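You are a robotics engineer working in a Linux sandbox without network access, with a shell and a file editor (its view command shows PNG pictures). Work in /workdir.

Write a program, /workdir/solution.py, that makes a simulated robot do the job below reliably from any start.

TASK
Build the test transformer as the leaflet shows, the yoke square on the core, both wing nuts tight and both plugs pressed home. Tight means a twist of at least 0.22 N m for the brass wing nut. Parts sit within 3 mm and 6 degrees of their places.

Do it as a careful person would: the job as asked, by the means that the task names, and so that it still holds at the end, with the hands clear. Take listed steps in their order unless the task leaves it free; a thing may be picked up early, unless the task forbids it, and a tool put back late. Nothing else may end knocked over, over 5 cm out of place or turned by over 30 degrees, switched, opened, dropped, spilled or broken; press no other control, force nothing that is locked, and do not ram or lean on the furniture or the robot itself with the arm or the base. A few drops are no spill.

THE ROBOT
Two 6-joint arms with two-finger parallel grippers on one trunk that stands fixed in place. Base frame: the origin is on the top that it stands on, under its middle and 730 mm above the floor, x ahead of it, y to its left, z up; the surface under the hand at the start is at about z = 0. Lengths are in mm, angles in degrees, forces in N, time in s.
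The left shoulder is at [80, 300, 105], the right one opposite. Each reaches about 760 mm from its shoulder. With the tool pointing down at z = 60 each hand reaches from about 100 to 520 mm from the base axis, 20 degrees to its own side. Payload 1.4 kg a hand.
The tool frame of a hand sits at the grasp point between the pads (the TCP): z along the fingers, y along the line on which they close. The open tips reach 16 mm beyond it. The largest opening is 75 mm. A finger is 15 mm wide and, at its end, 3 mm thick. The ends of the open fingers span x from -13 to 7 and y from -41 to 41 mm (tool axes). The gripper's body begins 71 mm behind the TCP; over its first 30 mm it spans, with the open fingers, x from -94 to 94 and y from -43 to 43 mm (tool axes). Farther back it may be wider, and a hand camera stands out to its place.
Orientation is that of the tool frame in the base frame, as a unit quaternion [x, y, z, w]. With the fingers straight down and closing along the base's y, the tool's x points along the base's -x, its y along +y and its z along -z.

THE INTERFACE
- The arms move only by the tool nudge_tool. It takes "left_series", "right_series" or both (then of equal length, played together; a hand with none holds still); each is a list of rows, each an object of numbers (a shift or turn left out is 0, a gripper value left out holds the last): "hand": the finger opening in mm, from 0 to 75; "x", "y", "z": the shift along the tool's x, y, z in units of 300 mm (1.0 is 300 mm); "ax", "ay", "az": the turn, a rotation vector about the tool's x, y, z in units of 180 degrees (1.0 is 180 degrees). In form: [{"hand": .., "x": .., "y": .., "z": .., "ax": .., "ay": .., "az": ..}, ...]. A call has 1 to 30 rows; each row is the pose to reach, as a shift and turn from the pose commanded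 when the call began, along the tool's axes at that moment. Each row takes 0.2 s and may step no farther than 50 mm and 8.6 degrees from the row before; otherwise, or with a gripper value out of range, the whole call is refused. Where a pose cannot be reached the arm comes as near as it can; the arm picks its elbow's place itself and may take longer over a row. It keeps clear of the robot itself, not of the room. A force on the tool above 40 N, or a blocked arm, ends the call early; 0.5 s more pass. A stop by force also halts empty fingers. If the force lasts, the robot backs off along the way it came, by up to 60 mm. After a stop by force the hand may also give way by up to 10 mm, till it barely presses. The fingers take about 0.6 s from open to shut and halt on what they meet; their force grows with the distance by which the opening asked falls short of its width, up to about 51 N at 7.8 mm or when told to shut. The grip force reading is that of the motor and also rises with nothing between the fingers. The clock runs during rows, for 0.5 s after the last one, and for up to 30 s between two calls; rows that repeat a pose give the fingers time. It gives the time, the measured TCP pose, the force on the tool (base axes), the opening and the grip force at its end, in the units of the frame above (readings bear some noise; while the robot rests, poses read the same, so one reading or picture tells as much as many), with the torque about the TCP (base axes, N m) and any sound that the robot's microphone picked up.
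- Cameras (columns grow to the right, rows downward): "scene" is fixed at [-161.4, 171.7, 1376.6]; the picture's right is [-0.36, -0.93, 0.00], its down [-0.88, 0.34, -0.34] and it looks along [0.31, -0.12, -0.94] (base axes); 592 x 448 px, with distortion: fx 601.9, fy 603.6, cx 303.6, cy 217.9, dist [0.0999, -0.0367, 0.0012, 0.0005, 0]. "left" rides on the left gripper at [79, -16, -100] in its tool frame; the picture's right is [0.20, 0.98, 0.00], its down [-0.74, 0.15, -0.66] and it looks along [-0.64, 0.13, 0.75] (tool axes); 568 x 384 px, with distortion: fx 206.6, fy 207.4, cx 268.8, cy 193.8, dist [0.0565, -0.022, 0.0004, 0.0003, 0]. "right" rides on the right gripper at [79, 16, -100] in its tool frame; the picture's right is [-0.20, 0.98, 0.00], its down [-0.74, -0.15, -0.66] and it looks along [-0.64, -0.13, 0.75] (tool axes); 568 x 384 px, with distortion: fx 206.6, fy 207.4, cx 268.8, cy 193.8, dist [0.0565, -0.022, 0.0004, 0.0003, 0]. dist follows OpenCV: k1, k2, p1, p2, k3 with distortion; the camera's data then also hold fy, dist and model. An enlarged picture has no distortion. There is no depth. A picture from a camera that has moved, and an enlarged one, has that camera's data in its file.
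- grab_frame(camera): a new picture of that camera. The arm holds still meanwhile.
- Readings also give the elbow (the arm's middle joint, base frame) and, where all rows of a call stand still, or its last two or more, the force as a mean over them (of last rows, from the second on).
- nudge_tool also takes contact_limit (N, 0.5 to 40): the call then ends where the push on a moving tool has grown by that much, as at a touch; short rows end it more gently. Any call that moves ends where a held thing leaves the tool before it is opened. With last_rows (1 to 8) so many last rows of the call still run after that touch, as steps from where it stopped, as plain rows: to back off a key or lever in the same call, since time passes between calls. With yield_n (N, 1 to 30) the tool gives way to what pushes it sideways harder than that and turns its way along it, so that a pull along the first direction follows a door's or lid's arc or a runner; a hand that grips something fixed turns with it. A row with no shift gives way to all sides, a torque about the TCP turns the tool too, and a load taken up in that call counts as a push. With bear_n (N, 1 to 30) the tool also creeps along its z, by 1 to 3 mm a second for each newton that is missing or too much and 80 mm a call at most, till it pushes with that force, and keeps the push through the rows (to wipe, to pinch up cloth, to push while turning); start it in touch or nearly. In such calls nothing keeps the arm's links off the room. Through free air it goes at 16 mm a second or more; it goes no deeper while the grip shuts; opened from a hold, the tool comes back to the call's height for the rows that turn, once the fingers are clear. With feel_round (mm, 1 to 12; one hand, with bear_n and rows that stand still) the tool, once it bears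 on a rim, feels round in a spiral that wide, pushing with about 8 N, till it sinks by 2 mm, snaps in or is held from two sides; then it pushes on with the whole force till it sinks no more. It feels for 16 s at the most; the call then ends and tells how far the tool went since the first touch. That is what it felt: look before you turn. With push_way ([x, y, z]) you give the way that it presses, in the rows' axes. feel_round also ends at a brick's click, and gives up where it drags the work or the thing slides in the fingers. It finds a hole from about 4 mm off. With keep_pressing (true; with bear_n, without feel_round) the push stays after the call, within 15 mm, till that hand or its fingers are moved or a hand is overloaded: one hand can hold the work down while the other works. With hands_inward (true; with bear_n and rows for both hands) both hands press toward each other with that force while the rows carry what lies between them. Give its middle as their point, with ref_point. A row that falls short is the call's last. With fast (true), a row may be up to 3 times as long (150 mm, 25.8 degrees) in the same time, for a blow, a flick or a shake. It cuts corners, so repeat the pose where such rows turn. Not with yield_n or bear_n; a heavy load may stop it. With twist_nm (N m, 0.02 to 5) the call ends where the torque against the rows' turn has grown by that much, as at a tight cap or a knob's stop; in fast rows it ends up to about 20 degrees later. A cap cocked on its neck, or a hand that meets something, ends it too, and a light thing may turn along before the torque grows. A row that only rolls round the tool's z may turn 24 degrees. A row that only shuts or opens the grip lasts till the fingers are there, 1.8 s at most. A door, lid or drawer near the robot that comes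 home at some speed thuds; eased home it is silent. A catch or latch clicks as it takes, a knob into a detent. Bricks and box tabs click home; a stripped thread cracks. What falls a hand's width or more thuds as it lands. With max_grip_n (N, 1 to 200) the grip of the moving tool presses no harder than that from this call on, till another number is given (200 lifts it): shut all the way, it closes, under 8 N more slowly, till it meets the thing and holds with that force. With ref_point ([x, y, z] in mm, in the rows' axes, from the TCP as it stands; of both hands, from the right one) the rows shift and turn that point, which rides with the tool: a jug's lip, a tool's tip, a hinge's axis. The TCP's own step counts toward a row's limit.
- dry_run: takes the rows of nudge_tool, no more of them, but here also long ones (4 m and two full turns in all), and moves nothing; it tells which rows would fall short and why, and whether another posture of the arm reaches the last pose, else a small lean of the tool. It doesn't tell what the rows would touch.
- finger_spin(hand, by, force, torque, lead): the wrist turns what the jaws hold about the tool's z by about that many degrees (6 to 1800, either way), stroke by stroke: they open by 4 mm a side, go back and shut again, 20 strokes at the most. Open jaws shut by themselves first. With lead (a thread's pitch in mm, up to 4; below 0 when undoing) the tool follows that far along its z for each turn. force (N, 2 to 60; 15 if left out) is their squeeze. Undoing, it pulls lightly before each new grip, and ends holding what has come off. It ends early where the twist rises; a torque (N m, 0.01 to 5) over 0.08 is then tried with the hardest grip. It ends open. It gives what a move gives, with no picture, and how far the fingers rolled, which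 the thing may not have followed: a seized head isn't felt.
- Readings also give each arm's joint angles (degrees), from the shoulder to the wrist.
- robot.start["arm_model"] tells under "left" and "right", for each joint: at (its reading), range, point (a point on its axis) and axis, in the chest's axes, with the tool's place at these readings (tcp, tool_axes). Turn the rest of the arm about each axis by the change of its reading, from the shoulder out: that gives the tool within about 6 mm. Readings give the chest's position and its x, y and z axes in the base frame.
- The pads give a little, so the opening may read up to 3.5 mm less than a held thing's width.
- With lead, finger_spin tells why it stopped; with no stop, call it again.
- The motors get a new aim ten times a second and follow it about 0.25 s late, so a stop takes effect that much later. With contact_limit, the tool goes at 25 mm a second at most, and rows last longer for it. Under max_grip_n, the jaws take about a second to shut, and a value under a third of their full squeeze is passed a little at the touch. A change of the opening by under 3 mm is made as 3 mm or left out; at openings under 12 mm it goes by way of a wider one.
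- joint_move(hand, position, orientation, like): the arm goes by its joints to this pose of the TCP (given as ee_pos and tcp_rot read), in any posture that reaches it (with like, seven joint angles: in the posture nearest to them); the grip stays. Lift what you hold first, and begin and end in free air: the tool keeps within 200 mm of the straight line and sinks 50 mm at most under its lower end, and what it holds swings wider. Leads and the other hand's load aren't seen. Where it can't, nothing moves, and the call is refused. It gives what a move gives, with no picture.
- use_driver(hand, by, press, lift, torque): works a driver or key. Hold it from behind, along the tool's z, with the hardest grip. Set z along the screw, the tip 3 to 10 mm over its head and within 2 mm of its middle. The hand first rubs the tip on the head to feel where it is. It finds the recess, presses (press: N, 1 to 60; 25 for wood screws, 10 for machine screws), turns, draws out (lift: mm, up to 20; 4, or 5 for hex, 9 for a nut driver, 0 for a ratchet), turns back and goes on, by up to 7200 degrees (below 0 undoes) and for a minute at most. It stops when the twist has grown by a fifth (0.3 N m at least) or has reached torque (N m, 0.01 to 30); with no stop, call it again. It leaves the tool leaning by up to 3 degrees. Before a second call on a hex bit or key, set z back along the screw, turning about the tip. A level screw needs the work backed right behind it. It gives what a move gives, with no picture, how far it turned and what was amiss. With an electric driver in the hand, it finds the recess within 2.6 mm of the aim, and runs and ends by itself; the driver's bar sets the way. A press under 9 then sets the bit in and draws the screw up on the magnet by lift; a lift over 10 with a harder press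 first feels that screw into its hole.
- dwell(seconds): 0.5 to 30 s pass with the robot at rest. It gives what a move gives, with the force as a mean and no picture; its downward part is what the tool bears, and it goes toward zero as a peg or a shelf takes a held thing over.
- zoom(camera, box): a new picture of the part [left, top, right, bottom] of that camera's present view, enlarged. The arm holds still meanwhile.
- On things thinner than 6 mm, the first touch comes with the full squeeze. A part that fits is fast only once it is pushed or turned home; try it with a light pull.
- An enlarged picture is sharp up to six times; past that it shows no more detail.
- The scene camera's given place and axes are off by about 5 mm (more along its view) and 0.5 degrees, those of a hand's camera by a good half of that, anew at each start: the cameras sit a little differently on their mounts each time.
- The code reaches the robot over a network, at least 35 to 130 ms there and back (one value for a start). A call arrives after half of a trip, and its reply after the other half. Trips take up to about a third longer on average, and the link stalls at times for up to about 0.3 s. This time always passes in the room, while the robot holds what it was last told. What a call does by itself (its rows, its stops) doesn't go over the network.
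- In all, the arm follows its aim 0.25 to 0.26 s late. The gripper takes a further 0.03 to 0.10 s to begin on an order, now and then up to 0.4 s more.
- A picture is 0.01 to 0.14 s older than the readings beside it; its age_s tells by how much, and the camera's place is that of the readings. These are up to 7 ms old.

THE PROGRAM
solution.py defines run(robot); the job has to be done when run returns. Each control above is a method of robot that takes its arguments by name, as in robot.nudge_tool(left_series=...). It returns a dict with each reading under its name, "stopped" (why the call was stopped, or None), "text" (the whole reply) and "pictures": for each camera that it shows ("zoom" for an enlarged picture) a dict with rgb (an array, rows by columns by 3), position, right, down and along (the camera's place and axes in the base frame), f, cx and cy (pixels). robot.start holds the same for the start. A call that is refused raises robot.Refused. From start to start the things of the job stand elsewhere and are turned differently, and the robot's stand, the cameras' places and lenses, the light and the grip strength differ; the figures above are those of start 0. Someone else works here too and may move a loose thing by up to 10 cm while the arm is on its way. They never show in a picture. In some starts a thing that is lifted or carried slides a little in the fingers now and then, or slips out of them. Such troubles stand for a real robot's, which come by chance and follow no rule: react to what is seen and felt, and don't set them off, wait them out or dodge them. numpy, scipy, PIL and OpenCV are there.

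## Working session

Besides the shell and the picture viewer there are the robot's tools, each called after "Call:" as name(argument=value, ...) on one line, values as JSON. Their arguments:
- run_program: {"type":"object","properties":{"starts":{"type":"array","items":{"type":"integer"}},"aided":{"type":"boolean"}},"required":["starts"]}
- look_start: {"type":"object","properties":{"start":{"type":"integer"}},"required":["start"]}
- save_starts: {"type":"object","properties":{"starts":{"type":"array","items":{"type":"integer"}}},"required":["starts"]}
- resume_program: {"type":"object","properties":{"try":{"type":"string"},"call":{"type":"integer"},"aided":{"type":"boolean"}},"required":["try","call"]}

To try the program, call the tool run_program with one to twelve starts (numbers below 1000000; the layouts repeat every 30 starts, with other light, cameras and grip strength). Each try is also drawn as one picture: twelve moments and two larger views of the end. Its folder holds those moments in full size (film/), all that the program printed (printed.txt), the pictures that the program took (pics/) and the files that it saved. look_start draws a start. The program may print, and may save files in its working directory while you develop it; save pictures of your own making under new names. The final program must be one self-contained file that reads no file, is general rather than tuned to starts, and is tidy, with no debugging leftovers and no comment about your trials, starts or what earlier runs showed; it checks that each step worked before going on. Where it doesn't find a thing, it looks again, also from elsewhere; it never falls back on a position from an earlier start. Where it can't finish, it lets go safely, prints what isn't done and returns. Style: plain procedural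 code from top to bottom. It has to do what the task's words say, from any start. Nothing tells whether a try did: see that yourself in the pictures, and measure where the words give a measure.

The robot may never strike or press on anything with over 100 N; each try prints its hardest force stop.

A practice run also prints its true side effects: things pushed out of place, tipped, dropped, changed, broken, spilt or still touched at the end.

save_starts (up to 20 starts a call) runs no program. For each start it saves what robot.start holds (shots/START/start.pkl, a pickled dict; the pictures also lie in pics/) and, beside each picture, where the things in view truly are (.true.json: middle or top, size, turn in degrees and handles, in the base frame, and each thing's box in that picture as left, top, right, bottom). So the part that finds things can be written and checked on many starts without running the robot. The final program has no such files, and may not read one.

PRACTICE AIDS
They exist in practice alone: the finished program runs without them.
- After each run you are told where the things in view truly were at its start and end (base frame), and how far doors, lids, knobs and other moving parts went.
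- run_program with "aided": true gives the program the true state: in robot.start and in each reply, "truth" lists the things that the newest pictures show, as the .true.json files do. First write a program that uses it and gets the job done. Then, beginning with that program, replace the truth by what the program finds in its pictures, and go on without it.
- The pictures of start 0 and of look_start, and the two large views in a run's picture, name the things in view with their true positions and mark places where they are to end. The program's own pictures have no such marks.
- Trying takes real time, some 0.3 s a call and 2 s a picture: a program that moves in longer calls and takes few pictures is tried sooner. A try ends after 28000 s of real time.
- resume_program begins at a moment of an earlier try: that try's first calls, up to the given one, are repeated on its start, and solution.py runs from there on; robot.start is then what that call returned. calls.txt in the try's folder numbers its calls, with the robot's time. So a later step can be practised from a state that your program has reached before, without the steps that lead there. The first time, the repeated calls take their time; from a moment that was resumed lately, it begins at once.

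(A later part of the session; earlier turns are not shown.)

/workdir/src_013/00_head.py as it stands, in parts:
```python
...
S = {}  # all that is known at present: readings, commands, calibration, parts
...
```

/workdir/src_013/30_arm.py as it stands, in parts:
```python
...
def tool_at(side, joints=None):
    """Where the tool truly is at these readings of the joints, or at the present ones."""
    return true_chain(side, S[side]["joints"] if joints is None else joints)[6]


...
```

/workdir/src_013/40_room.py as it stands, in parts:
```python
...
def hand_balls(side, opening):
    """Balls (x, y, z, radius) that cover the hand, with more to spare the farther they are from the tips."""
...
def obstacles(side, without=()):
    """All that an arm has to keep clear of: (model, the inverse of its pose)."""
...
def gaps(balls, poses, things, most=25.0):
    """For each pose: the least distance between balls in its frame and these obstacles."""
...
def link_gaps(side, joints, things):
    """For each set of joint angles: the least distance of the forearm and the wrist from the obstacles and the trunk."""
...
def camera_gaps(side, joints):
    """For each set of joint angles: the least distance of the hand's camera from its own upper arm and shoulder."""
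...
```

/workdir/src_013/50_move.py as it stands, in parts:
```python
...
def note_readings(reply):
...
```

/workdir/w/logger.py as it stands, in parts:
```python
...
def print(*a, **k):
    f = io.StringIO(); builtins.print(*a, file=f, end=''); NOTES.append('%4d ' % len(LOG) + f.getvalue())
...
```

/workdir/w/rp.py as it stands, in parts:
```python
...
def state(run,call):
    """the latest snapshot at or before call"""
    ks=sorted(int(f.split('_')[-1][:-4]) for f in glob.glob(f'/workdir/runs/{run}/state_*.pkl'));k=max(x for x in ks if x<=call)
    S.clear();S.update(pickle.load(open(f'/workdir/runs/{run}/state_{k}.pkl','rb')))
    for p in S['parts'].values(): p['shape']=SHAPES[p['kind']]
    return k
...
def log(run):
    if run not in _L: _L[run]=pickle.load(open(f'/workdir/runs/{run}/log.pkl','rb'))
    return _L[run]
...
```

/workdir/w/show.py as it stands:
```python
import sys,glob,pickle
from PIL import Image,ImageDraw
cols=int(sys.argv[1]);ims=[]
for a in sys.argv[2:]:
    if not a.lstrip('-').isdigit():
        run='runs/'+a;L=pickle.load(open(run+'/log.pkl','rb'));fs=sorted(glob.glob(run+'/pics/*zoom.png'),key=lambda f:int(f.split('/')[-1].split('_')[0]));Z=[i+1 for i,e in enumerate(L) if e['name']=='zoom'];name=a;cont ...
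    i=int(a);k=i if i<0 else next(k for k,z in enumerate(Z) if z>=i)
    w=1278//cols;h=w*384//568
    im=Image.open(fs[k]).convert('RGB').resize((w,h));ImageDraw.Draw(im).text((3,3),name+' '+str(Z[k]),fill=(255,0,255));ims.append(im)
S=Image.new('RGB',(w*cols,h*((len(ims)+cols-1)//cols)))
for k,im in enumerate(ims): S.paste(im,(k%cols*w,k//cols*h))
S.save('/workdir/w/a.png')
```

```bash
cd /workdir/w; cat > x1.py <<'E'
from rp import *
def probe(run,call,side):
    state(run,call);L=log(run);r=[e['reply'] for e in L[:call] if 'left_ee_pos' in e['reply']][-1];note_readings(r)
    T=tool_at(side);q=S[side]['joints'];B=hand_balls(side,round(S[side]['width']))
    aim=L[call]['aim'][side] if call<len(L) else None
    print(run,call,side,'tool',T[:3,3],'z',T[:3,2],'q',q,'aim-q',aim-q,'F',S[side]['force'],'M',S[side]['moment'],'w',S[side]['width'])
    names=['room','forearm','wrist']+[n for n,p in S['parts'].items() if p['pose'] is not None]
    for n,t in zip(names,obstacles(side)):
        g=[gaps(b[None],T[None],[t],25)[0] for b in B];k=np.argmin(g)
        l=link_gaps(side,q[None],[t])[0]
        if min(g)<12 or l<20: print('    ',n,'hand %.1f'%min(g),B[k],'link %.1f'%l)
    print('     cam gap',camera_gaps(side,q[None]))
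if __name__=='__main__':
  for run,call,side in [('4',540,'right'),('4',576,'right'),('4',596,'right'),('10',400,'left'),('10',410,'left'),('11',403,'right'),('11',423,'right'),('12',352,'right'),('12',362,'right'),('12',530,'right'),('12',574,'right'),('3',487,'right'),('15',372,'right'),('15',465,'right'),('15',482,'right')]:
    probe('013_start'+run,call,side)
E
python3 x1.py
```

```text
013_start4 540 right tool [ 423.36 -204.94   31.84] z [-0.03 -0.11 -0.99] q [ 10.99  25.85   3.65  65.93  -5.24 107.34] aim-q [-0.03 -0.06 -0.35 -1.56  1.81 -0.18] F [0.6 0.1 2.3] M [-0.04  0.01 -0.03] w 23.9
     room hand 5.0 [ 6. 15. 16.  0.] link 25.0
     left nut hand -0.1 [-2.5  16.62  9.    0.28] link 25.0
     cam gap [302.54]
013_start4 576 right tool [ 256.46 -201.45   52.1 ] z [-0.05 -0.31 -0.95] q [ 41.2   11.45  24.54  70.08 -10.27 -38.39] aim-q [ 0.14  3.82  0.78 -3.31 -0.14 -0.06] F [-5.1 -4.9  9.9] M [-0.18  0.12 -0.01] w 24.5
     cam gap [80.68]
013_start4 596 right tool [ 254.74 -210.03   33.59] z [ 0.    0.08 -1.  ] q [ 30.07  -3.83  39.12  54.65   4.9  -50.34] aim-q [-0.02 -0.11 -0.23 -1.78  0.85 -0.29] F [ 0.5 -0.3  1.6] M [-0.06 -0.02 -0.02] w 23.9
     room hand 7.0 [  6. -15.  16.   0.] link 25.0
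     left nut hand -1.3 [  6.   -15.7   13.     0.12] link 25.0
     cam gap [81.75]
013_start10 400 left tool [ 327.6  -172.58   30.21] z [ 0.49  0.09 -0.86] q [-73.46  62.61 -49.11  71.67  28.13  97.22] aim-q [ 0.51  2.8  -4.92  1.51  0.94  0.95] F [-2.   7.7  3.5] M [-0.12  0.06 -0.05] w 47.2
     room hand 3.4 [-5.  26.5 16.   0. ] link 25.0
     holder hand 12.0 [ 6.  26.5 16.   0. ] link 25.0
     left nut hand 2.5 [ 6.  23.5 16.   0. ] link 25.0
     right nut hand 4.8 [-73.    44.12 -44.     2.4 ] link 25.0
     cam gap [234.26]
013_start10 410 left tool [ 336.39 -171.49   28.82] z [ 0.44 -0.13 -0.89] q [-62.36  55.5  -44.8   57.48  17.52 -43.93] aim-q [ 0.3   0.75 -2.24 -0.5   0.87  1.18] F [-1.8  2.9  3.2] M [-0.06 -0.02  0.  ] w 46.4
     room hand 1.8 [ 6. 26. 16.  0.] link 25.0
     holder hand 10.6 [-11.    23.28   9.     0.28] link 25.0
     left nut hand 2.8 [ -5. -23.  16.   0.] link 25.0
     cam gap [234.24]
013_start11 403 right tool [ 255.2  -451.5    39.32] z [ 0.34 -0.22 -0.92] q [-36.16 -15.26  48.14  33.42   1.77  -7.89] aim-q [ 0.86  0.66  1.37 -1.99  2.8   1.98] F [-0.4 -1.9  7. ] M [0.1  0.01 0.03] w 24.0
     room hand 11.5 [ 6. 15. 16.  0.] link 25.0
     left nut hand -0.3 [ 0.5 15.  16.   0. ] link 25.0
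     cam gap [36.13]
013_start11 423 right tool [ 248.44 -448.95   34.33] z [ 0.71 -0.23 -0.66] q [-49.11 -36.49  70.17  12.44  23.42 -22.67] aim-q [ 1.77  0.78  1.48 -3.49  0.85  3.84] F [-2.4  4.1  1.1] M [0.08 0.   0.07] w 24.0
     room hand 8.6 [ 6. 15. 16.  0.] link 25.0
     left nut hand -0.1 [ 0.5 12.  16.   0. ] link 25.0
     cam gap [35.01]
013_start12 352 right tool [ 428.84 -428.02   38.66] z [ 0.12 -0.14 -0.98] q [-19.77  29.48  -3.63  55.86  -5.39  24.32] aim-q [-0.24  0.73 -0.18 -0.61  0.96  0.28] F [-2.2  1.8  2.1] M [-0.04  0.1   0.01] w 24.5
     room hand 11.6 [ 6. 15. 16.  0.] link 25.0
     left nut hand 2.8 [ -5. -12.  16.   0.] link 25.0
     cam gap [180.71]
013_start12 362 right tool [ 435.53 -425.27   28.65] z [ 0.11 -0.45 -0.89] q [-13.65  24.38   7.48  45.77 -24.3   55.44] aim-q [-0.06 -0.04 -0.15 -0.42  1.65  0.82] F [2.3 1.  3.6] M [ 0.03 -0.12  0.  ] w 46.9
     room hand 0.8 [ 6.  26.5 16.   0. ] link 25.0
     left nut hand 1.3 [ 6.  23.5 16.   0. ] link 25.0
     cam gap [253.68]
013_start12 530 right tool [ 259.71 -447.09   31.06] z [ 0.34  0.19 -0.92] q [-41.14  -4.72  40.26  46.94  21.08 -70.  ] aim-q [ 0.86 -0.56  1.02 -2.43  2.84  1.18] F [ 0.6 -0.4  2.3] M [0.   0.03 0.04] w 46.5
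     room hand 3.7 [ 6. 26. 16.  0.] link 25.0
     left nut hand 2.4 [-7.57 23.12 13.    0.12] link 25.0
     cam gap [128.72]
013_start12 574 right tool [ 219.31 -504.31   29.86] z [ 0.3  -0.19 -0.94] q [-51.91  -7.41  43.51  35.01   6.63 -26.3 ] aim-q [ 0.59  0.    0.96 -2.04  2.82  1.51] F [ 0.1 -0.7  2.1] M [0.06 0.03 0.03] w 47.2
     room hand 1.7 [ 6.  26.5 16.   0. ] link 25.0
     left nut hand -0.1 [-8.19 23.98  4.    0.48] link 25.0
     cam gap [64.58]
013_start3 487 right tool [ 214.87 -393.76   28.31] z [ 0.52  0.28 -0.81] q [-77.81 -10.77  61.42  48.08  33.85  68.89] aim-q [ 0.01 -0.14  0.84 -0.56 -0.34  0.46] F [-0.5 -1.4  3. ] M [0.09 0.1  0.04] w 47.5
     room hand 2.3 [ -5. -27.  16.   0.] link 25.0
     left nut hand 4.2 [ -2.5  -24.28   9.     0.28] link 25.0
     cam gap [120.45]
013_start15 372 right tool [ 227.22 -157.99   28.11] z [ 0.68 -0.1  -0.73] q [ 82.53  -6.94  63.21  34.61 -43.53 -79.41] aim-q [-0.35  0.27  1.18 -2.39  0.57  0.09] F [-2.4  0.6  9.3] M [-0.15  0.96 -0.15] w 47.3
     room hand -4.3 [-93.    46.5  -52.     2.72] link 25.0
     left nut hand 4.6 [-5.  23.5 16.   0. ] link 25.0
     cam gap [110.61]
013_start15 465 right tool [ 227.08 -235.42  128.46] z [ 0.33 -0.72 -0.61] q [ 56.95   8.87  25.85  89.67 -42.79  16.05] aim-q [0. 0. 0. 0. 0. 0.] F [-3.8 -2.   0.9] M [-0.05 -0.07 -0.02] w 10.2
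     room hand 25.0 [-5.  5. 16.  0.] link 6.3
     forearm hand 25.0 [-5.  5. 16.  0.] link 6.3
     wrist hand 25.0 [-5.  5. 16.  0.] link 6.3
     stand hand 25.0 [-5.  5. 16.  0.] link 6.3
     red coil hand 25.0 [-5.  5. 16.  0.] link 6.3
     blue coil hand 25.0 [-5.  5. 16.  0.] link 6.3
     plate hand 25.0 [-5.  5. 16.  0.] link 6.3
     plate rack hand 25.0 [-5.  5. 16.  0.] link 6.3
     bar rack hand 25.0 [-5.  5. 16.  0.] link 6.3
     yoke hand 25.0 [-5.  5. 16.  0.] link 6.3
     holder hand 25.0 [-5.  5. 16.  0.] link 6.3
     left spacer hand 25.0 [-5.  5. 16.  0.] link 6.3
     right spacer hand 25.0 [-5.  5. 16.  0.] link 6.3
     lamp plug hand 25.0 [-5.  5. 16.  0.] link 6.3
     bridging plug hand 25.0 [-5.  5. 16.  0.] link 6.3
     left nut hand 25.0 [-5.  5. 16.  0.] link 6.3
     right nut hand 25.0 [-5.  5. 16.  0.] link 6.3
     cam gap [6.27]
013_start15 482 right tool [ 250.12 -163.39   83.  ] z [ 0.66 -0.53 -0.53] q [ 66.61  12.45  26.83  72.61 -55.21  44.52] aim-q [0. 0. 0. 0. 0. 0.] F [ 3.6 -1.8  0.7] M [-0.05 -0.01  0.04] w 13.2
     cam gap [69.49]
```

```bash
cd /workdir; python3 w/show.py 4 013_start11 400 402 407 422 013_start12 349 351 356 361 529 563 573 013_start4 537 539 543 575 595; sed -n '/^ 398 /,/^ 409 /p' runs/013_start11/notes.txt | cut -c1-140;  sed -n '/^ 347 /,/^ 366 /p' runs/013_start12/notes.txt | cut -c1-140
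```

```text
 398  706.4 pair lamp plug met 0.86 like 0.93 seen 0.91 n 122
 398  706.4 pair blue coil met 0.75 like 0.81 seen 0.46 n 242
 398    proud 0.19298511978367117
 398    sits? lamp plug [-0.82 -0.39  0.19  0.25 -0.85  0.04]
 398  706.4 DONE lamp plug
 398 SNAP plan left nut t 706.4
 398    sits? left nut [ -14.28 -225.87 -143.04  -75.01   57.79   55.4 ]
 398 SNAP plan left nut t 706.4
 398    sits? left nut [ -25.48 -422.51 -143.14   42.4   -87.97   68.95]
 398  706.4 PLAN left nut right False tilt 23 > 55 width 11 to [ 203.51 -488.7    16.29]
 400  711.1 search left nut met 0.81 like 0.89 seen 1.00 n 118
 402  714.2 see left nut met 0.89 like 0.91 seen 0.90 n 189
 403    at part [ -0.21 -11.75  -5.48   2.74   0.54  -1.06] 5.1
 404    closed left nut 0.0 of 11
 408  721.2 search left nut met 0.81 like 0.89 seen 1.00 n 113
 408  721.2 WENT WRONG pick left nut
 408 SNAP plan left nut t 721.2
 408    sits? left nut [ -27.83 -425.13 -143.11   40.51  -87.69   68.68]
 408  721.2 PLAN left nut right False tilt 24 > 55 width 11 to [ 203.51 -488.7    16.29]
 410  724.9 search left nut met 0.80 like 0.88 seen 1.00 n 128
 412  728.8 see left nut met 0.80 like 0.90 seen 0.91 n 190
 413    at part [  1.15 -11.08  -6.02   2.61   1.    -1.06] 4.9
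 414    closed left nut 0.0 of 11
 418  735.8 search left nut met 0.83 like 0.89 seen 1.00 n 111
 418  735.8 WENT WRONG pick left nut
 418 SNAP plan left nut t 735.8
 418    sits? left nut [ -27.88 -425.8  -143.09   85.85   42.84  -67.57]
 418  735.8 PLAN left nut right False tilt 50 > 64 width 11 to [ 203.51 -488.7    15.74]
 420  739.3 search left nut met 0.89 like 0.92 seen 1.00 n 136
 422  743.7 see left nut met 0.78 like 0.93 seen 1.00 n 210
 423    at part [ 2.72 -8.21 -5.88  1.15  1.28 -1.92] 1.8
 424    closed left nut 0.0 of 11
 428  750.9 search left nut met 0.89 like 0.91 seen 1.00 n 106
 428  750.9 WENT WRONG pick left nut
 428 SNAP plan left nut t 750.9
 428    sits? left nut [ -28.38 -427.   -141.77   81.39   47.31  -61.71]
 428  750.9 PLAN left nut right False tilt 25 > 55 width 11 to [ 203.51 -488.7    16.29]
 430  755.3 search left nut met 0.72 like 0.88 seen 1.00 n 127
 432  758.6 see left nut met 0.83 like 0.89 seen 0.95 n 197
 433    at part [ 3.12 -7.85 -5.68  1.75  1.04 -0.79] 3.8
 434    closed left nut 0.0 of 11
 438  765.7 search left nut met 0.73 like 0.89 seen 1.00 n 109
 438  765.7 WENT WRONG pick left nut
 438 SNAP plan left nut t 765.7
 438    sits? left nut [ -29.06 -426.86 -142.81   78.75   52.27  -57.13]
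 438  765.7 PLAN left nut right False tilt 49 > 64 width 11 to [ 203.51 -488.7    15.74]
 440  769.8 search left nut met 0.91 like 0.91 seen 1.00 n 127
 442  773.8 see left nut met 0.82 like 0.93 seen 1.00 n 207
 443    at part [ 5.23 -5.83 -5.74  0.68  2.17 -1.37] -0.3
 444    closed left nut 0.0 of 11
 448  780.9 search left nut met 0.85 like 0.91 seen 1.00 n 98
 448  780.9 WENT WRONG pick left nut
 448 SNAP plan left nut t 780.9
 448    sits? left nut [ -24.36 -432.99 -140.88   86.84   44.12  -66.33]
 448  780.9 PLAN left nut right False tilt 24 > 55 width 11 to [ 203.51 -488.7    16.29]
 450  786.5 search left nut met 0.79 like 0.87 seen 1.00 n 124
 452  789.7 see left nut met 0.83 like 0.89 seen 0.93 n 198
 453    at part [ 0.98 -9.72 -5.4   2.05  0.78 -0.79] 4.5
 454    closed left nut 0.0 of 11
 458  796.7 search left nut met 0.80 like 0.92 seen 1.00 n 99
 458  796.7 WENT WRONG pick left nut
 458 SNAP plan left nut t 796.7
 458    sits? left nut [ -22.75 -433.78 -142.86   86.88   44.02  -67.11]
 458  796.7 PLAN left nut right False tilt 49 > 64 width 11 to [ 203.51 -488.7    15.74]
 460  801.0 search left nut met 0.92 like 0.91 seen 1.00 n 130
 462  805.0 see left nut met 0.79 like 0.93 seen 1.00 n 218
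 463    at part [ 3.05 -7.85 -6.29  1.18  1.2  -1.5 ] 1.8
 464    closed left nut 0.0 of 11
 468  812.5 search left nut met 0.95 like 0.92 seen 1.00 n 96
 468  812.5 WENT WRONG pick left nut
 468 SNAP plan left nut t 812.5
 468    sits? left nut [ -22.69 -434.93 -141.06   83.94   45.27  -64.27]
 468  812.5 PLAN left nut right False tilt 25 > 55 width 11 to [ 203.51 -488.7    16.29]
 470  817.6 search left nut met 0.72 like 0.86 seen 1.00 n 125
 472  820.3 see left nut met 0.83 like 0.91 seen 0.94 n 193
 473    at part [ 1.74 -7.86 -5.31  1.98  0.45 -0.96] 4.1
 474    closed left nut 0.0 of 11
 478  827.2 search left nut met 0.83 like 0.88 seen 1.00 n 110
 478  827.2 WENT WRONG pick left nut
 478 SNAP plan left nut t 827.2
 478    sits? left nut [ -22.44 -435.78 -143.6    82.08   46.29  -63.16]
 478  827.2 PLAN left nut right False tilt 50 > 64 width 11 to [ 203.51 -488.7    15.74]
 480  832.1 search left nut met 0.85 like 0.92 seen 1.00 n 135
 482  835.9 see left nut met 0.77 like 0.94 seen 1.00 n 210
 483    at part [ 4.02 -4.76 -5.2   0.42  1.67 -1.57] 0.3
 484    closed left nut 0.0 of 11
 488  843.5 search left nut met 0.92 like 0.89 seen 1.00 n 86
 488  843.5 WENT WRONG pick left nut
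 488 SNAP plan left nut t 843.5
 488    sits? left nut [ -20.75 -442.74 -140.85   85.57   45.24  -65.12]
 488  843.5 PLAN left nut right False tilt 9 > 61 width 11 to [ 405.22 -315.67   15.74]
 490  849.1 search left nut met 0.92 like 0.86 seen 1.00 n 137
 492  852.7 see left nut met 0.78 like 0.90 seen 0.89 n 181
 493    at part [ 7.5  -5.23 -6.56  1.67  1.4   0.06] 5.2
 494    closed left nut 0.0 of 11
 498  859.8 search left nut met 0.92 like 0.85 seen 0.95 n 111
 498  859.8 WENT WRONG pick left nut
 498 SNAP plan left nut t 859.8
 498    sits? left nut [ -18.95 -443.5  -144.81   85.56   38.92  -60.93]
 498  859.8 PLAN left nut right False tilt 16 > 61 width 11 to [ 405.22 -315.67   15.74]
 500  864.1 search left nut met 0.76 like 0.88 seen 1.00 n 131
 502  867.5 see left nut met 0.76 like 0.91 seen 0.92 n 192
 503    at part [ 7.11 -7.32 -7.04  2.08  1.28  0.19] 5.8
 504    closed left nut 0.0 of 11
 508  874.7 search left nut met 0.90 like 0.85 seen 0.95 n 115
 508  874.7 WENT WRONG pick left nut
 508 SNAP plan left nut t 874.7
 508    sits? left nut [ -18.44 -443.32 -144.46   85.78   38.57  -61.56]
 508  874.7 PLAN left nut right False tilt 16 > 61 width 11 to [ 405.22 -315.67   15.74]
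 510  879.2 search left nut met 0.78 like 0.87 seen 1.00 n 130
 512  883.2 see left nut met 0.76 like 0.90 seen 0.93 n 194
 513    at part [ 5.55 -7.79 -6.86  1.93  0.87  0.04] 5.8
 514    closed left nut 0.0 of 11
 518  890.4 search left nut met 0.87 like 0.89 seen 0.99 n 119
 518  890.4 WENT WRONG pick left nut
 518 SNAP plan left nut t 890.4
 518    sits? left nut [ -18.5  -443.63 -144.49   85.91   42.13  -65.65]
 518  890.4 PLAN left nut right False tilt 11 > 61 width 11 to [ 405.22 -315.67   15.74]
 520  894.3 search left nut met 0.83 like 0.88 seen 1.00 n 132
 522  897.3 see left nut met 0.79 like 0.91 seen 0.94 n 188
 523    at part [ 5.7  -6.8  -6.11  1.57  0.91  0.31] 5.0
 524    closed left nut 0.0 of 11
 528  904.2 search left nut met 0.92 like 0.86 seen 0.96 n 108
 528  904.2 WENT WRONG pick left nut
 528 GAVE UP left nut
 528  904.2 DONE left nut
 528 SNAP plan right nut t 904.2
 528    sits? right nut [ -12.52  -45.88 -143.04  -75.01   57.79   55.4 ]
 530  908.7 search right nut met 0.81 like 0.88 seen 1.00 n 126
 531  914.2 PUSH right nut [ -0. -77.   0.]
 538  928.7 search right nut met 0.58 like 0.80 seen 1.00 n 57
 538 SNAP plan right nut t 928.7
 538    sits? right nut [ -13.2   -83.5  -142.73   34.06  -89.09   60.51]
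 538  928.7 PLAN right nut right False tilt 32 > 61 width 11 to [ 405.22 -315.67   15.74]
 540  933.8 search right nut met 0.50 like 0.83 seen 1.00 n 131
 542  937.6 see right nut met 0.28 like 0.80 seen 0.98 n 213
 543    at part [-4.15  4.18 -1.13 -0.17 -0.89 -0.09] -0.9
 544    closed right nut 12.0 of 11
 546  942.6 held right nut met 0.16 like 0.63 seen 0.77 n 179
 546  942.6 held right nut met 0.17 like 0.68 seen 0.80 n 180
 546  942.6 WENT WRONG pick right nut
 547  942.6 held right nut met 0.17 like 0.69 seen 0.78 n 169
 547  942.6 held right nut met 0.18 like 0.73 seen 0.78 n 175
 550  953.0 held right nut met 0.13 like 0.61 seen 0.77 n 178
 550  953.0 held right nut met 0.14 like 0.70 seen 0.80 n 203
 551    borne 1.0 [-11.12 -12.36   0.13  -2.66   1.62   0.23]
 554 SNAP plan right nut t 959.6
 554    sits? right nut [  98.87 -121.07 -143.01  -14.86   89.11  -14.86]
 554  959.6 PLAN right nut right False tilt 29 > 61 width 11 to [ 405.22 -315.67   15.74]
 556  961.9 search right nut met 0.92 like 0.86 seen 1.00 n 101
 556    elsewhere (np.float64(19.938832318072322), np.float64(57.72795021701409))
 556  961.9 WENT WRONG pick right nut
 556 SNAP plan right nut t 961.9
 556    sits? right nut [  87.9  -119.81 -142.75   47.29   76.    -19.45]
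 556  961.9 PLAN right nut right False tilt 9 > 61 width 11 to [ 405.22 -315.67   15.74]
 558  970.0 search right nut met 0.72 like 0.89 seen 1.00 n 129
 560  973.9 see right nut met 0.80 like 0.91 seen 0.90 n 190
 561    at part [ 6.46  3.52  1.25 -0.32  1.27 -0.01] -2.2
 562    closed right nut 10.0 of 11
 564  978.6 held right nut met 0.85 like 0.80 seen 0.35 n 68
 564    moved in hand [ 0.2  0.  -0.3 -0.4  1.   0.3]
 566  982.1 held right nut met 0.89 like 0.54 seen 0.36 n 70
 566    moved in hand [ 0.2  0.1 -0.5 -0.1  1.   0. ]
 567    borne 1.0 [-9.91 -3.94  1.22 -2.11  2.27  0.97]
 571 SNAP plan right nut t 990.1
 571    sits? right nut [ 108.82 -121.07 -150.5     0.      0.    -59.44]
 571  990.1 PLAN right nut right True tilt 25 > 25 width 34 to [ 296.4 -194.6  160.5]
 571  990.1 WENT WRONG pick right nut
 571 SNAP plan right nut t 990.1
 571    sits? right nut [ 108.82 -121.07 -150.5     0.      0.    -59.44]
 571  990.1 PLAN right nut right True tilt 25 > 25 width 34 to [ 296.4 -194.6  160.5]
 571  990.1 WENT WRONG pick right nut
 571 SNAP plan right nut t 990.1
 571    sits? right nut [ 108.82 -121.07 -150.5     0.      0.    -59.44]
 571  990.1 PLAN right nut right False tilt 10 > 10 width 34 to [ 405.22 -315.67   10.  ]
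 573 1001.3 search right nut met 0.93 like 0.80 seen 1.00 n 141
 574 1003.7 WENT WRONG pick right nut
 574 SNAP plan right nut t 1003.7
 574    sits? right nut [  97.01 -126.55 -150.85    0.06   -0.56  -50.22]
 574 1003.7 PLAN right nut right True tilt 15 > 15 width 34 to [ 296.4 -194.6  160.5]
 576 1025.3 search right nut met 0.91 like 0.88 seen 1.00 n 131
 578 1029.0 see right nut met 0.76 like 0.92 seen 0.98 n 243
 579    at part [ 0.94 -6.06  0.11  0.85 -0.08 -0.48] -0.3
 580    closed right nut 32.8 of 34
 582 1034.2 held right nut met 0.70 like 0.93 seen 0.88 n 206
 582    moved in hand [-0.4 -0.3  0.8 -0.3  0.5  0.2]
 584 1038.8 held right nut met 0.83 like 0.77 seen 0.89 n 208
 584    moved in hand [-0.1  0.  -0.   0.1  1.1  0.2]
 584 SNAP over right nut t 1038.8
 585 1038.8 stand met 0.81 like 0.61 seen 0.64 n 303
 586 1038.8 pair right nut met 0.84 like 0.74 seen 0.88 n 160
 586 1038.8 pair stand met 0.70 like 0.37 seen 0.11 n 240
 586    dab 0 miss [-5.58  2.03 13.72 -0.61  2.94 -0.21] height 14.1 entry 7.5
 588 1042.1 pair right nut met 0.83 like 0.72 seen 0.87 n 161
 588 1042.1 pair stand met 0.70 like 0.32 seen 0.10 n 249
 588    dab 1 miss [-4.48  2.51  7.3   0.91 -0.34  0.28] height 6.3 entry 7.5
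 590 1045.1 pair right nut met 0.83 like 0.72 seen 0.87 n 157
 590 1045.1 pair stand met 0.69 like 0.47 seen 0.11 n 241
 590    dab 2 miss [-2.03  1.73  7.39  0.37  0.27  0.14] height 6.2 entry 7.5
 592 1048.0 pair right nut met 0.84 like 0.73 seen 0.87 n 158
 592 1048.0 pair stand met 0.70 like 0.34 seen 0.10 n 252
 592    dab 3 miss [ 1.57  0.41 -1.93 -0.4   1.17 -0.24] height -1.8 entry 7.5
 593    borne 1.5 [ 1.74  1.42 -1.95  0.12  0.09  0.14]
 598 1054.7 nut on stud met 0.82 like 0.93 seen 1.00 n 195
 598    nut at [  1.09 -89.78 159.15] axis [-0.01  0.01  1.  ] yaw 30
 602 1063.0 nut on stud met 0.75 like 0.94 seen 1.00 n 199
 602    nut at [  0.19 -90.17 159.9 ] axis [ 0. -0.  1.] yaw 113
 604 1070.3 nut on stud met 0.77 like 0.94 seen 1.00 n 194
 604    nut at [ -0.25 -89.37 157.92] axis [-0.01  0.    1.  ] yaw 111
 606 1077.5 nut on stud met 0.80 like 0.94 seen 1.00 n 197
 606    nut at [ -0.17 -88.9  157.31] axis [-0.01  0.    1.  ] yaw 112
 608 1084.8 nut on stud met 0.77 like 0.92 seen 1.00 n 181
 608    nut at [ -0.17 -88.57 156.5 ] axis [-0.  0.  1.] yaw 111
 610 1092.0 nut on stud met 0.75 like 0.95 seen 0.95 n 185
 610    nut at [ -0.12 -88.64 155.79] axis [-0.  0.  1.] yaw 111
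 612 1099.4 nut on stud met 0.78 like 0.94 seen 0.95 n 186
 612    nut at [ -0.4  -88.59 155.45] axis [-0.    0.01  1.  ] yaw 112
 614 1106.6 nut on stud met 0.76 like 0.94 seen 0.95 n 185
 614    nut at [ -0.37 -89.04 155.7 ] axis [-0.    0.01  1.  ] yaw 112
 616 1113.9 nut on stud met 0.78 like 0.94 seen 0.93 n 187
 616    nut at [ -0.02 -89.21 155.29] axis [-0.  0.  1.] yaw 113
 618 1121.1 nut on stud met 0.76 like 0.95 seen 0.91 n 172
 618    nut at [ -0.13 -89.23 154.75] axis [0. 0. 1.] yaw 112
 620 1128.4 nut on stud met 0.72 like 0.95 seen 0.91 n 174
 620    nut at [ -0.41 -89.62 154.67] axis [0.   0.01 1.  ] yaw 112
 622 1135.8 nut on stud met 0.76 like 0.95 seen 0.90 n 176
 622    nut at [ -0.22 -89.42 154.14] axis [-0.    0.01  1.  ] yaw 112
 622 CAPPED
 622 SNAP end t 1135.8
 347  535.3 pair lamp plug met 0.88 like 0.92 seen 0.92 n 127
 347  535.3 pair blue coil met 0.84 like 0.79 seen 0.43 n 246
 347    proud 0.09365529039872911
 347    sits? lamp plug [ 0.42 -0.31  0.09  0.14 -1.63  0.03]
 347  535.3 DONE lamp plug
 347 SNAP plan left nut t 535.3
 347    sits? left nut [  93.43 -418.85 -143.01   22.55  -89.13   49.33]
 347  535.3 PLAN left nut right False tilt 8 > 56 width 11 to [ 279.7  -307.33   16.29]
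 349  539.5 search left nut met 0.84 like 0.88 seen 1.00 n 134
 351  543.0 see left nut met 0.69 like 0.89 seen 0.72 n 158
 352    at part [-1.56 -1.97 -3.7   0.46 -0.53 -0.38] 3.9
 353    closed left nut 0.0 of 11
 357  549.4 search left nut met 0.93 like 0.88 seen 1.00 n 114
 357  549.4 WENT WRONG pick left nut
 357 SNAP plan left nut t 549.4
 357    sits? left nut [  98.44 -418.98 -151.17   -0.45   -1.05  -73.  ]
 357  549.4 PLAN left nut right True tilt 26 > 25 width 34 to [342.12  -6.78 160.5 ]
 359  554.6 search left nut met 0.91 like 0.88 seen 1.00 n 132
 361  558.6 see left nut met 0.15 like 0.72 seen 0.95 n 238
 362    at part [-1.81 -4.89  3.1   1.26 -0.73 -0.63] -1.9
 363    closed left nut 32.3 of 34
 365  563.4 held left nut met 0.62 like 0.70 seen 0.85 n 196
 365    moved in hand [-2.  -0.2  0.6 -0.4  2.7  0.1]
 367  568.8 held left nut met 0.55 like 0.67 seen 0.85 n 207
 367    moved in hand [-0.1 -0.1  0.1 -0.5 -0.4  0.4]
 367 SNAP over left nut t 568.8
 368  568.8 stand met 0.91 like 0.52 seen 0.14 n 263
 369  568.8 pair left nut met 0.61 like 0.71 seen 0.85 n 152
 369  568.8 pair stand met 0.75 like 0.30 seen 0.03 n 197
 369    dab 0 miss [-3.4  -1.52  7.86  0.39  2.57 -0.07] height 8.4 entry 7.5
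 371  571.9 pair left nut met 0.57 like 0.70 seen 0.85 n 160
 371  571.9 pair stand met 0.73 like 0.38 seen 0.03 n 193
 371    dab 1 miss [-2.9  -1.03  7.17  1.25  0.57  0.24] height 8.0 entry 7.5
 373  574.4 pair left nut met 0.61 like 0.68 seen 0.85 n 158
 373  574.4 pair stand met 0.74 like 0.13 seen 0.03 n 202
 373    dab 2 miss [-3.03 -0.87  7.39  0.47 -0.09 -0.23] height 7.5 entry 7.5
 375  577.4 pair left nut met 0.57 like 0.68 seen 0.86 n 155
 375  577.4 pair stand met 0.74 like 0.34 seen 0.04 n 189
 375    dab 3 miss [-1.84  0.36  7.42 -0.49  0.57  0.64] height 8.2 entry 7.5
 377  580.0 pair left nut met 0.54 like 0.67 seen 0.85 n 155
 378  580.0 held left nut met 0.61 like 0.66 seen 0.85 n 187
 378    moved in hand [-1.  -0.1  1.3  0.1 -0.4 -0.4]
 379  580.0 pair left nut met 0.64 like 0.67 seen 0.85 n 153
 379  580.0 pair stand met 0.72 like 0.19 seen 0.02 n 186
 379    dab 4 miss [-2.22  0.49  7.43  0.45 -0.65  0.2 ] height 7.0 entry 7.5
 381  583.3 pair left nut met 0.58 like 0.67 seen 0.85 n 154
 381  583.3 pair stand met 0.73 like 0.12 seen 0.03 n 187
 381    dab 5 miss [-1.02  1.03  7.44  0.11  0.24  0.2 ] height 7.5 entry 7.5
 383  585.9 pair left nut met 0.61 like 0.67 seen 0.85 n 153
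 383  585.9 pair stand met 0.74 like 0.12 seen 0.03 n 189
 383    dab 6 miss [-0.8   1.14  7.3   0.79  0.16 -0.18] height 7.8 entry 7.5
 385  588.5 pair left nut met 0.60 like 0.68 seen 0.85 n 151
 385  588.5 pair stand met 0.71 like 0.28 seen 0.04 n 188
 385    dab 7 miss [-1.45  0.8   7.47  0.11  0.07  0.16] height 7.9 entry 7.5
 387  591.2 pair left nut met 0.58 like 0.66 seen 0.84 n 155
 387  591.2 pair stand met 0.72 like 0.25 seen 0.04 n 188
 387    dab 8 miss [-1.78  0.69  7.42  0.24  0.2   0.07] height 8.0 entry 7.5
 389  593.6 pair left nut met 0.57 like 0.71 seen 0.85 n 154
 389  593.6 pair stand met 0.74 like 0.25 seen 0.02 n 193
 389    dab 9 miss [-1.69 -0.57  7.43 -0.28 -0.05  0.08] height 8.1 entry 7.5
 391  596.2 pair left nut met 0.54 like 0.70 seen 0.84 n 150
 392  596.2 held left nut met 0.55 like 0.67 seen 0.84 n 184
 392    moved in hand [-1.  -0.2  1.4 -0.  -0.5 -0. ]
 393  596.2 pair left nut met 0.61 like 0.73 seen 0.84 n 153
 393  596.2 pair stand met 0.78 like 0.29 seen 0.03 n 191
 393    dab 10 miss [-1.34 -0.07  7.39  0.16 -0.77  0.07] height 7.7 entry 7.5
 395  599.4 pair left nut met 0.59 like 0.71 seen 0.84 n 153
 395  599.4 pair stand met 0.74 like 0.22 seen 0.03 n 191
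 395    dab 11 miss [-1.41 -0.59  7.32  0.38  0.63 -0.46] height 7.7 entry 7.5
 397  602.1 pair left nut met 0.62 like 0.69 seen 0.84 n 149
 397  602.1 pair stand met 0.74 like 0.12 seen 0.02 n 197
 397    dab 12 miss [-1.65 -1.46  7.41 -0.39  0.09 -0.27] height 7.8 entry 7.5
 399  604.6 pair left nut met 0.57 like 0.68 seen 0.84 n 157
 399  604.6 pair stand met 0.70 like 0.21 seen 0.02 n 196
 399    dab 13 miss [-2.62 -1.44  7.44 -0.28  0.13  0.21] height 8.1 entry 7.5
 401  607.3 pair left nut met 0.55 like 0.69 seen 0.84 n 152
 402  607.3 held left nut met 0.55 like 0.69 seen 0.84 n 189
 402    moved in hand [-0.6 -0.3  0.9  0.2 -0.6  0.1]
 403  607.3 pair left nut met 0.61 like 0.72 seen 0.84 n 154
 403  607.3 pair stand met 0.75 like 0.29 seen 0.03 n 193
 403    dab 14 miss [-1.71 -0.44  7.41 -0.16 -0.36 -0.32] height 7.4 entry 7.5
 405  610.8 pair left nut met 0.64 like 0.69 seen 0.85 n 155
 405  610.8 pair stand met 0.73 like 0.34 seen 0.04 n 187
 405    dab 15 miss [-1.24  0.17  7.3  -0.84 -0.04  0.29] height 6.9 entry 7.5
 407  613.5 stand met 0.84 like 0.39 seen 0.11 n 273
 408  613.5 pair left nut met 0.58 like 0.70 seen 0.84 n 154
 408  613.5 pair stand met 0.77 like 0.11 seen 0.03 n 201
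 408    dab 0 miss [ 1.02  0.16 -0.86 -0.35  0.93 -0.01] height -0.8 entry 7.5
 410  616.8 pair left nut met 0.58 like 0.70 seen 0.84 n 159
 410  616.8 pair stand met 0.75 like 0.23 seen 0.02 n 190
 410    dab 1 miss [ 0.01  0.06 -0.03  0.08  0.92  0.31] height 0.2 entry 7.5
 411    borne 1.5 [-1.36  0.67  0.35  0.32  0.45  0.36]
 417  629.9 nut on stud met 0.87 like 0.91 seen 1.00 n 191
 417    nut at [ -0.55  88.6  158.74] axis [-0.   -0.01  1.  ] yaw 9
 421  639.3 nut on stud met 0.81 like 0.91 seen 1.00 n 189
 421    nut at [  1.05  91.   158.92] axis [0. 0. 1.] yaw 40
 423  646.3 nut on stud met 0.82 like 0.92 seen 1.00 n 190
 423    nut at [  0.83  90.63 159.06] axis [0.01 0.   1.  ] yaw 40
 425  653.2 nut on stud met 0.82 like 0.92 seen 1.00 n 185
 425    nut at [  1.05  90.74 158.01] axis [0.01 0.01 1.  ] yaw 41
 427  660.1 nut on stud met 0.84 like 0.91 seen 1.00 n 188
 427    nut at [  0.75  90.59 157.3 ] axis [0.01 0.   1.  ] yaw 41
 429  666.9 nut on stud met 0.81 like 0.91 seen 1.00 n 191
 429    nut at [  0.39  90.48 158.15] axis [-0.  0.  1.] yaw 39
 431  673.8 nut on stud met 0.81 like 0.91 seen 1.00 n 177
 431    nut at [  1.13  90.97 156.41] axis [0.01 0.01 1.  ] yaw 39
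 433  680.9 nut on stud met 0.79 like 0.92 seen 1.00 n 191
 433    nut at [  0.15  90.28 157.13] axis [-0. -0.  1.] yaw 40
 435  688.0 nut on stud met 0.83 like 0.92 seen 0.96 n 179
 435    nut at [  0.82  90.65 155.8 ] axis [0.01 0.01 1.  ] yaw 40
 437  694.8 nut on stud met 0.77 like 0.93 seen 0.91 n 177
 437    nut at [  0.99  91.07 154.6 ] axis [0.01 0.   1.  ] yaw 40
 439  701.9 nut on stud met 0.82 like 0.94 seen 0.91 n 174
 439    nut at [  0.62  90.57 154.92] axis [0.01 0.01 1.  ] yaw 40
 441  708.8 nut on stud met 0.82 like 0.93 seen 0.91 n 147
 441    nut at [  0.65  90.65 154.32] axis [0.01 0.01 1.  ] yaw 40
 443  715.7 nut on stud met 0.82 like 0.92 seen 0.92 n 154
 443    nut at [ -0.45  90.   154.35] axis [0.01 0.01 1.  ] yaw 42
 444  719.1 STOPPED stopped in row 10 (left hand): the held thing left the tool; the commanded pose is now the measured one
 446  720.5 nut on stud met 0.82 like 0.94 seen 0.89 n 137
 446    nut at [  0.23  89.65 153.44] axis [-0. -0.  1.] yaw 2
 447 SNAP tighten left nut t 722.4
 449  725.5 twist 8.0 turned -7.24 [-0.84 -1.21  0.39] 33.5 [-11.8  10.7  -2.8]
 450  726.6 twist 11.5 turned -12.00 [-1.72 -1.79  0.3 ] 33.4 [-17.6  17.6  -6.5]
 451  727.8 twist 15.0 turned -15.41 [-1.52 -1.79  0.15] 33.3 [-17.3  16.6  -6.6]
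 453  729.1 nut on stud met 0.47 like 0.74 seen 1.00 n 194
 453    nut at [  2.98  91.69 160.68] axis [-0.04 -0.01  1.  ] yaw 172
 453 SNAP tighten left nut t 729.1
 455  733.0 twist 8.0 turned -4.96 [ 0.09 -0.19  0.45] 33.0 [-3.6  3.1  0.6]
 456  734.1 twist 11.5 turned -9.45 [-0.76 -1.11  0.5 ] 32.9 [-10.9   9.9  -1. ]
 459  736.4 nut on stud met 0.49 like 0.79 seen 1.00 n 186
 459    nut at [  2.96  91.94 161.13] axis [-0.03  0.03  1.  ] yaw 166
 459 SNAP plan left nut t 736.4
 462  740.5 nut on stud met 0.49 like 0.83 seen 1.00 n 180
 462    nut at [  2.89  91.11 160.31] axis [-0.03  0.01  1.  ] yaw 167
 465  745.4 STOPPED stopped in row 4 (left hand): the held thing left the tool; the commanded pose is now the measured one
 467  746.7 nut on stud met 0.52 like 0.74 seen 1.00 n 188
 467    nut at [  2.44  91.08 160.7 ] axis [-0.04  0.02  1.  ] yaw 167
 467 SNAP tighten left nut t 746.7
 469  750.6 twist 8.0 turned -5.54 [-0.63 -0.75  0.45] 33.1 [-13.6  12.9  -5.4]
 470  751.8 twist 11.5 turned -9.72 [-0.5  -0.89  0.38] 33.0 [-11.2   9.3  -2.4]
 471  753.0 twist 15.0 turned -14.75 [-1.04 -1.41  0.17] 32.8 [-13.3  13.5  -4. ]
 474  755.4 nut on stud met 0.51 like 0.82 seen 1.00 n 189
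 474    nut at [  3.67  91.82 159.97] axis [-0.02  0.03  1.  ] yaw 165
 474 SNAP plan left nut t 755.4
 477  759.4 nut on stud met 0.52 like 0.79 seen 1.00 n 182
 477    nut at [  2.74  91.17 160.76] axis [-0.04  0.02  1.  ] yaw 166
 480  764.1 STOPPED stopped in row 4 (left hand): the held thing left the tool; the commanded pose is now the measured one
 482  765.5 nut on stud met 0.51 like 0.74 seen 1.00 n 187
 482    nut at [  3.33  91.54 160.58] axis [-0.04  0.03  1.  ] yaw 166
 482 SNAP tighten left nut t 765.5
 484  769.5 twist 8.0 turned -7.15 [-1.58 -1.75  0.35] 32.7 [-19.8  18.8 -10.4]
 485  770.6 twist 11.5 turned -10.20 [-0.64 -0.93  0.35] 32.7 [-14.1  12.7  -5.8]
 486  771.8 twist 15.0 turned -15.91 [-1.54 -1.71  0.  ] 32.4 [-16.1  17.5  -7.4]
 488  773.1 nut on stud met 0.24 like 0.64 seen 1.00 n 189
 488    nut at [  3.1   93.09 162.64] axis [0.03 0.02 1.  ] yaw -5
 490  774.9 nut on stud met 0.24 like 0.76 seen 1.00 n 197
 490    nut at [  2.41  93.72 165.31] axis [0.02 0.04 1.  ] yaw -8
 494  782.0 search left nut
 496  783.9 search left nut
 498  788.5 search left nut
 525  824.5 search holder met 1.00 like 0.90 seen 1.00 n 158
 525  824.5 search bridging plug
 525  824.5 search bridging plug
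 525  824.5 search left nut met 0.83 like 0.73 seen 1.00 n 53
 525  824.5 search right nut
 525  824.5 search right nut
 525 SNAP plan left nut t 824.5
 525    sits? left nut [ -72.66 -430.71 -151.01   -0.42    0.34   29.68]
 525  824.5 PLAN left nut right True tilt 25 > 25 width 34 to [342.32  -6.68 160.5 ]
 527  857.4 search left nut met 0.92 like 0.91 seen 1.00 n 136
 529  860.5 see left nut met 0.75 like 0.94 seen 1.00 n 256
 530    at part [ 9.55 -2.01 -5.21  0.29  1.94  0.06] 0.8
 531    closed left nut 32.9 of 34
 533  865.4 held left nut met 0.80 like 0.65 seen 0.85 n 203
 533    moved in hand [-1.5 -0.3  0.2 -0.7  0.9  0.1]
 535  871.1 held left nut met 0.75 like 0.52 seen 0.85 n 208
 535    moved in hand [ 0.2 -0.  -0.4  0.1  0.5 -0.3]
 535 SNAP over left nut t 871.1
 536  871.1 stand met 0.30 like 0.47 seen 0.19 n 279
 537  871.1 pair left nut met 0.77 like 0.56 seen 0.85 n 153
 537  871.1 pair stand met 0.18 like 0.25 seen 0.04 n 210
 538  871.1 held left nut met 0.79 like 0.52 seen 0.85 n 184
 538    moved in hand [-0.1 -0.1  0.2  0.  -0.1 -0.4]
 539  871.1 pair left nut met 0.77 like 0.56 seen 0.85 n 155
 539  871.1 pair stand met 0.14 like 0.29 seen 0.04 n 216
 540  871.1 stand met 0.33 like 0.48 seen 0.19 n 281
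 541  871.1 pair left nut met 0.77 like 0.56 seen 0.85 n 155
 541  871.1 pair stand met 0.17 like 0.20 seen 0.04 n 203
 542  871.1 held left nut met 0.79 like 0.52 seen 0.85 n 184
 542    moved in hand [-0.  -0.1  0.1 -0.1 -0.  -0.3]
 543  871.1 pair left nut met 0.78 like 0.56 seen 0.85 n 158
 543  871.1 pair stand met 0.15 like 0.20 seen 0.04 n 203
 545  878.4 stand met 0.28 like 0.35 seen 0.12 n 265
 546  878.4 pair left nut met 0.18 like -0.07 seen 0.04 n 11
 547  878.4 held left nut met 0.79 like 0.53 seen 0.85 n 187
 547    moved in hand [ 0.1 -0.  -0.1 -0.1 -0.  -0.1]
 548  878.4 pair left nut met 0.25 like 0.20 seen 0.18 n 40
 548  878.4 WENT WRONG place left nut
 551  884.8 held left nut met 0.81 like 0.70 seen 0.85 n 188
 551    moved in hand [ 0.3  0.1 -0.4 -0.1  0.1  0.1]
 553  890.3 held left nut met 0.78 like 0.83 seen 0.85 n 208
 553    moved in hand [-0.5 -0.   0.7 -0.3 -0.1  0.2]
 554    borne 1.0 [-9.8  -7.11  3.   -1.73  2.24 -0.02]
 557 SNAP plan left nut t 896.9
 557    sits? left nut [ -86.06 -475.73 -150.5     0.      0.     -0.47]
 557  896.9 PLAN left nut right True tilt 25 > 25 width 34 to [342.32  -6.68 160.5 ]
 559  899.0 search left nut met 0.88 like 0.92 seen 1.00 n 148
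 559    elsewhere (np.float64(21.848474279354097), np.float64(1.2149061845344251))
 559  899.0 WENT WRONG pick left nut
 559 SNAP plan left nut t 899.0
 559    sits? left nut [-104.41 -487.07 -151.02   -0.21   -1.13   -0.08]
 559  899.0 PLAN left nut right True tilt 26 > 25 width 34 to [342.32  -6.68 160.5 ]
 561  902.9 search left nut met 0.87 like 0.92 seen 1.00 n 135
 563  906.6 see left nut met 0.65 like 0.92 seen 0.98 n 243
 564    at part [ 6.05 -5.26 -6.3   1.29  1.73 -0.49] 3.0
 565    closed left nut 22.2 of 34
 569  913.6 search left nut met 0.88 like 0.91 seen 1.00 n 119
 569  913.6 WENT WRONG pick left nut
 569 SNAP plan left nut t 913.6
 569    sits? left nut [-112.34 -493.08 -150.96   -0.43   -1.36  -25.56]
 569  913.6 PLAN left nut right True tilt 21 > 20 width 34 to [342.32  -6.68 160.5 ]
 571  918.1 search left nut met 0.86 like 0.91 seen 1.00 n 132
 573  921.5 see left nut met 0.76 like 0.93 seen 0.97 n 242
 574    at part [ 3.38 -8.12 -4.18  1.69  0.64 -0.72] 2.7
 575    closed left nut 0.0 of 34
 579  928.9 search left nut
 579  928.9 WENT WRONG pick left nut
 581  935.5 search left nut met 0.58 like 0.81 seen 1.00 n 53
 581 SNAP plan left nut t 935.5
 581    sits? left nut [-101.33 -496.53 -143.18  -28.32   85.85   -2.44]
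 581  935.5 PLAN left nut right False tilt 9 > 61 width 11 to [ 256.26 -482.41   15.74]
 583  943.5 search left nut
 583  943.5 WENT WRONG pick left nut
 585  949.9 search left nut met 0.62 like 0.75 seen 1.00 n 65
 585 SNAP plan left nut t 949.9
 585    sits? left nut [-102.92 -495.71 -143.07    0.98   91.64   25.94]
 585  949.9 PLAN left nut right False tilt 8 > 61 width 11 to [ 256.26 -482.41   15.74]
 587  956.2 search left nut
 587  956.2 WENT WRONG pick left nut
 589  962.5 search left nut met 0.62 like 0.74 seen 1.00 n 64
 589 SNAP plan left nut t 962.5
 589    sits? left nut [-103.2  -495.18 -142.99    1.08   91.14   25.86]
 589  962.5 PLAN left nut right False tilt 8 > 61 width 11 to [ 256.26 -482.41   15.74]
 591  968.3 search left nut
 591  968.3 WENT WRONG pick left nut
 593  974.6 search left nut met 0.59 like 0.74 seen 1.00 n 61
 593 SNAP plan left nut t 974.6
 593    sits? left nut [-102.97 -495.62 -143.2     0.48   91.22   26.67]
 593  974.6 PLAN left nut right False tilt 8 > 61 width 11 to [ 256.26 -482.41   15.74]
 595  980.9 search left nut
 595  980.9 WENT WRONG pick left nut
 597  987.3 search left nut met 0.54 like 0.75 seen 1.00 n 61
 597 SNAP plan left nut t 987.3
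 597    sits? left nut [-103.17 -495.06 -142.91    1.93   91.03   25.91]
 597  987.3 PLAN left nut right False tilt 8 > 61 width 11 to [ 256.26 -482.41   15.74]
 599  993.5 search left nut
 599  993.5 WENT WRONG pick left nut
 601  999.8 search left nut met 0.54 like 0.74 seen 1.00 n 61
 601 SNAP plan left nut t 999.8
 601    sits? left nut [-103.12 -494.62 -143.26    3.52   89.34   24.85]
 601  999.8 PLAN left nut right False tilt 9 > 61 width 11 to [ 256.26 -482.41   15.74]
 603 1006.2 search left nut
 603 1006.2 WENT WRONG pick left nut
 603 GAVE UP left nut
 603 1006.2 DONE left nut
 621 CAPPED
 621 SNAP end t 1033.1
```

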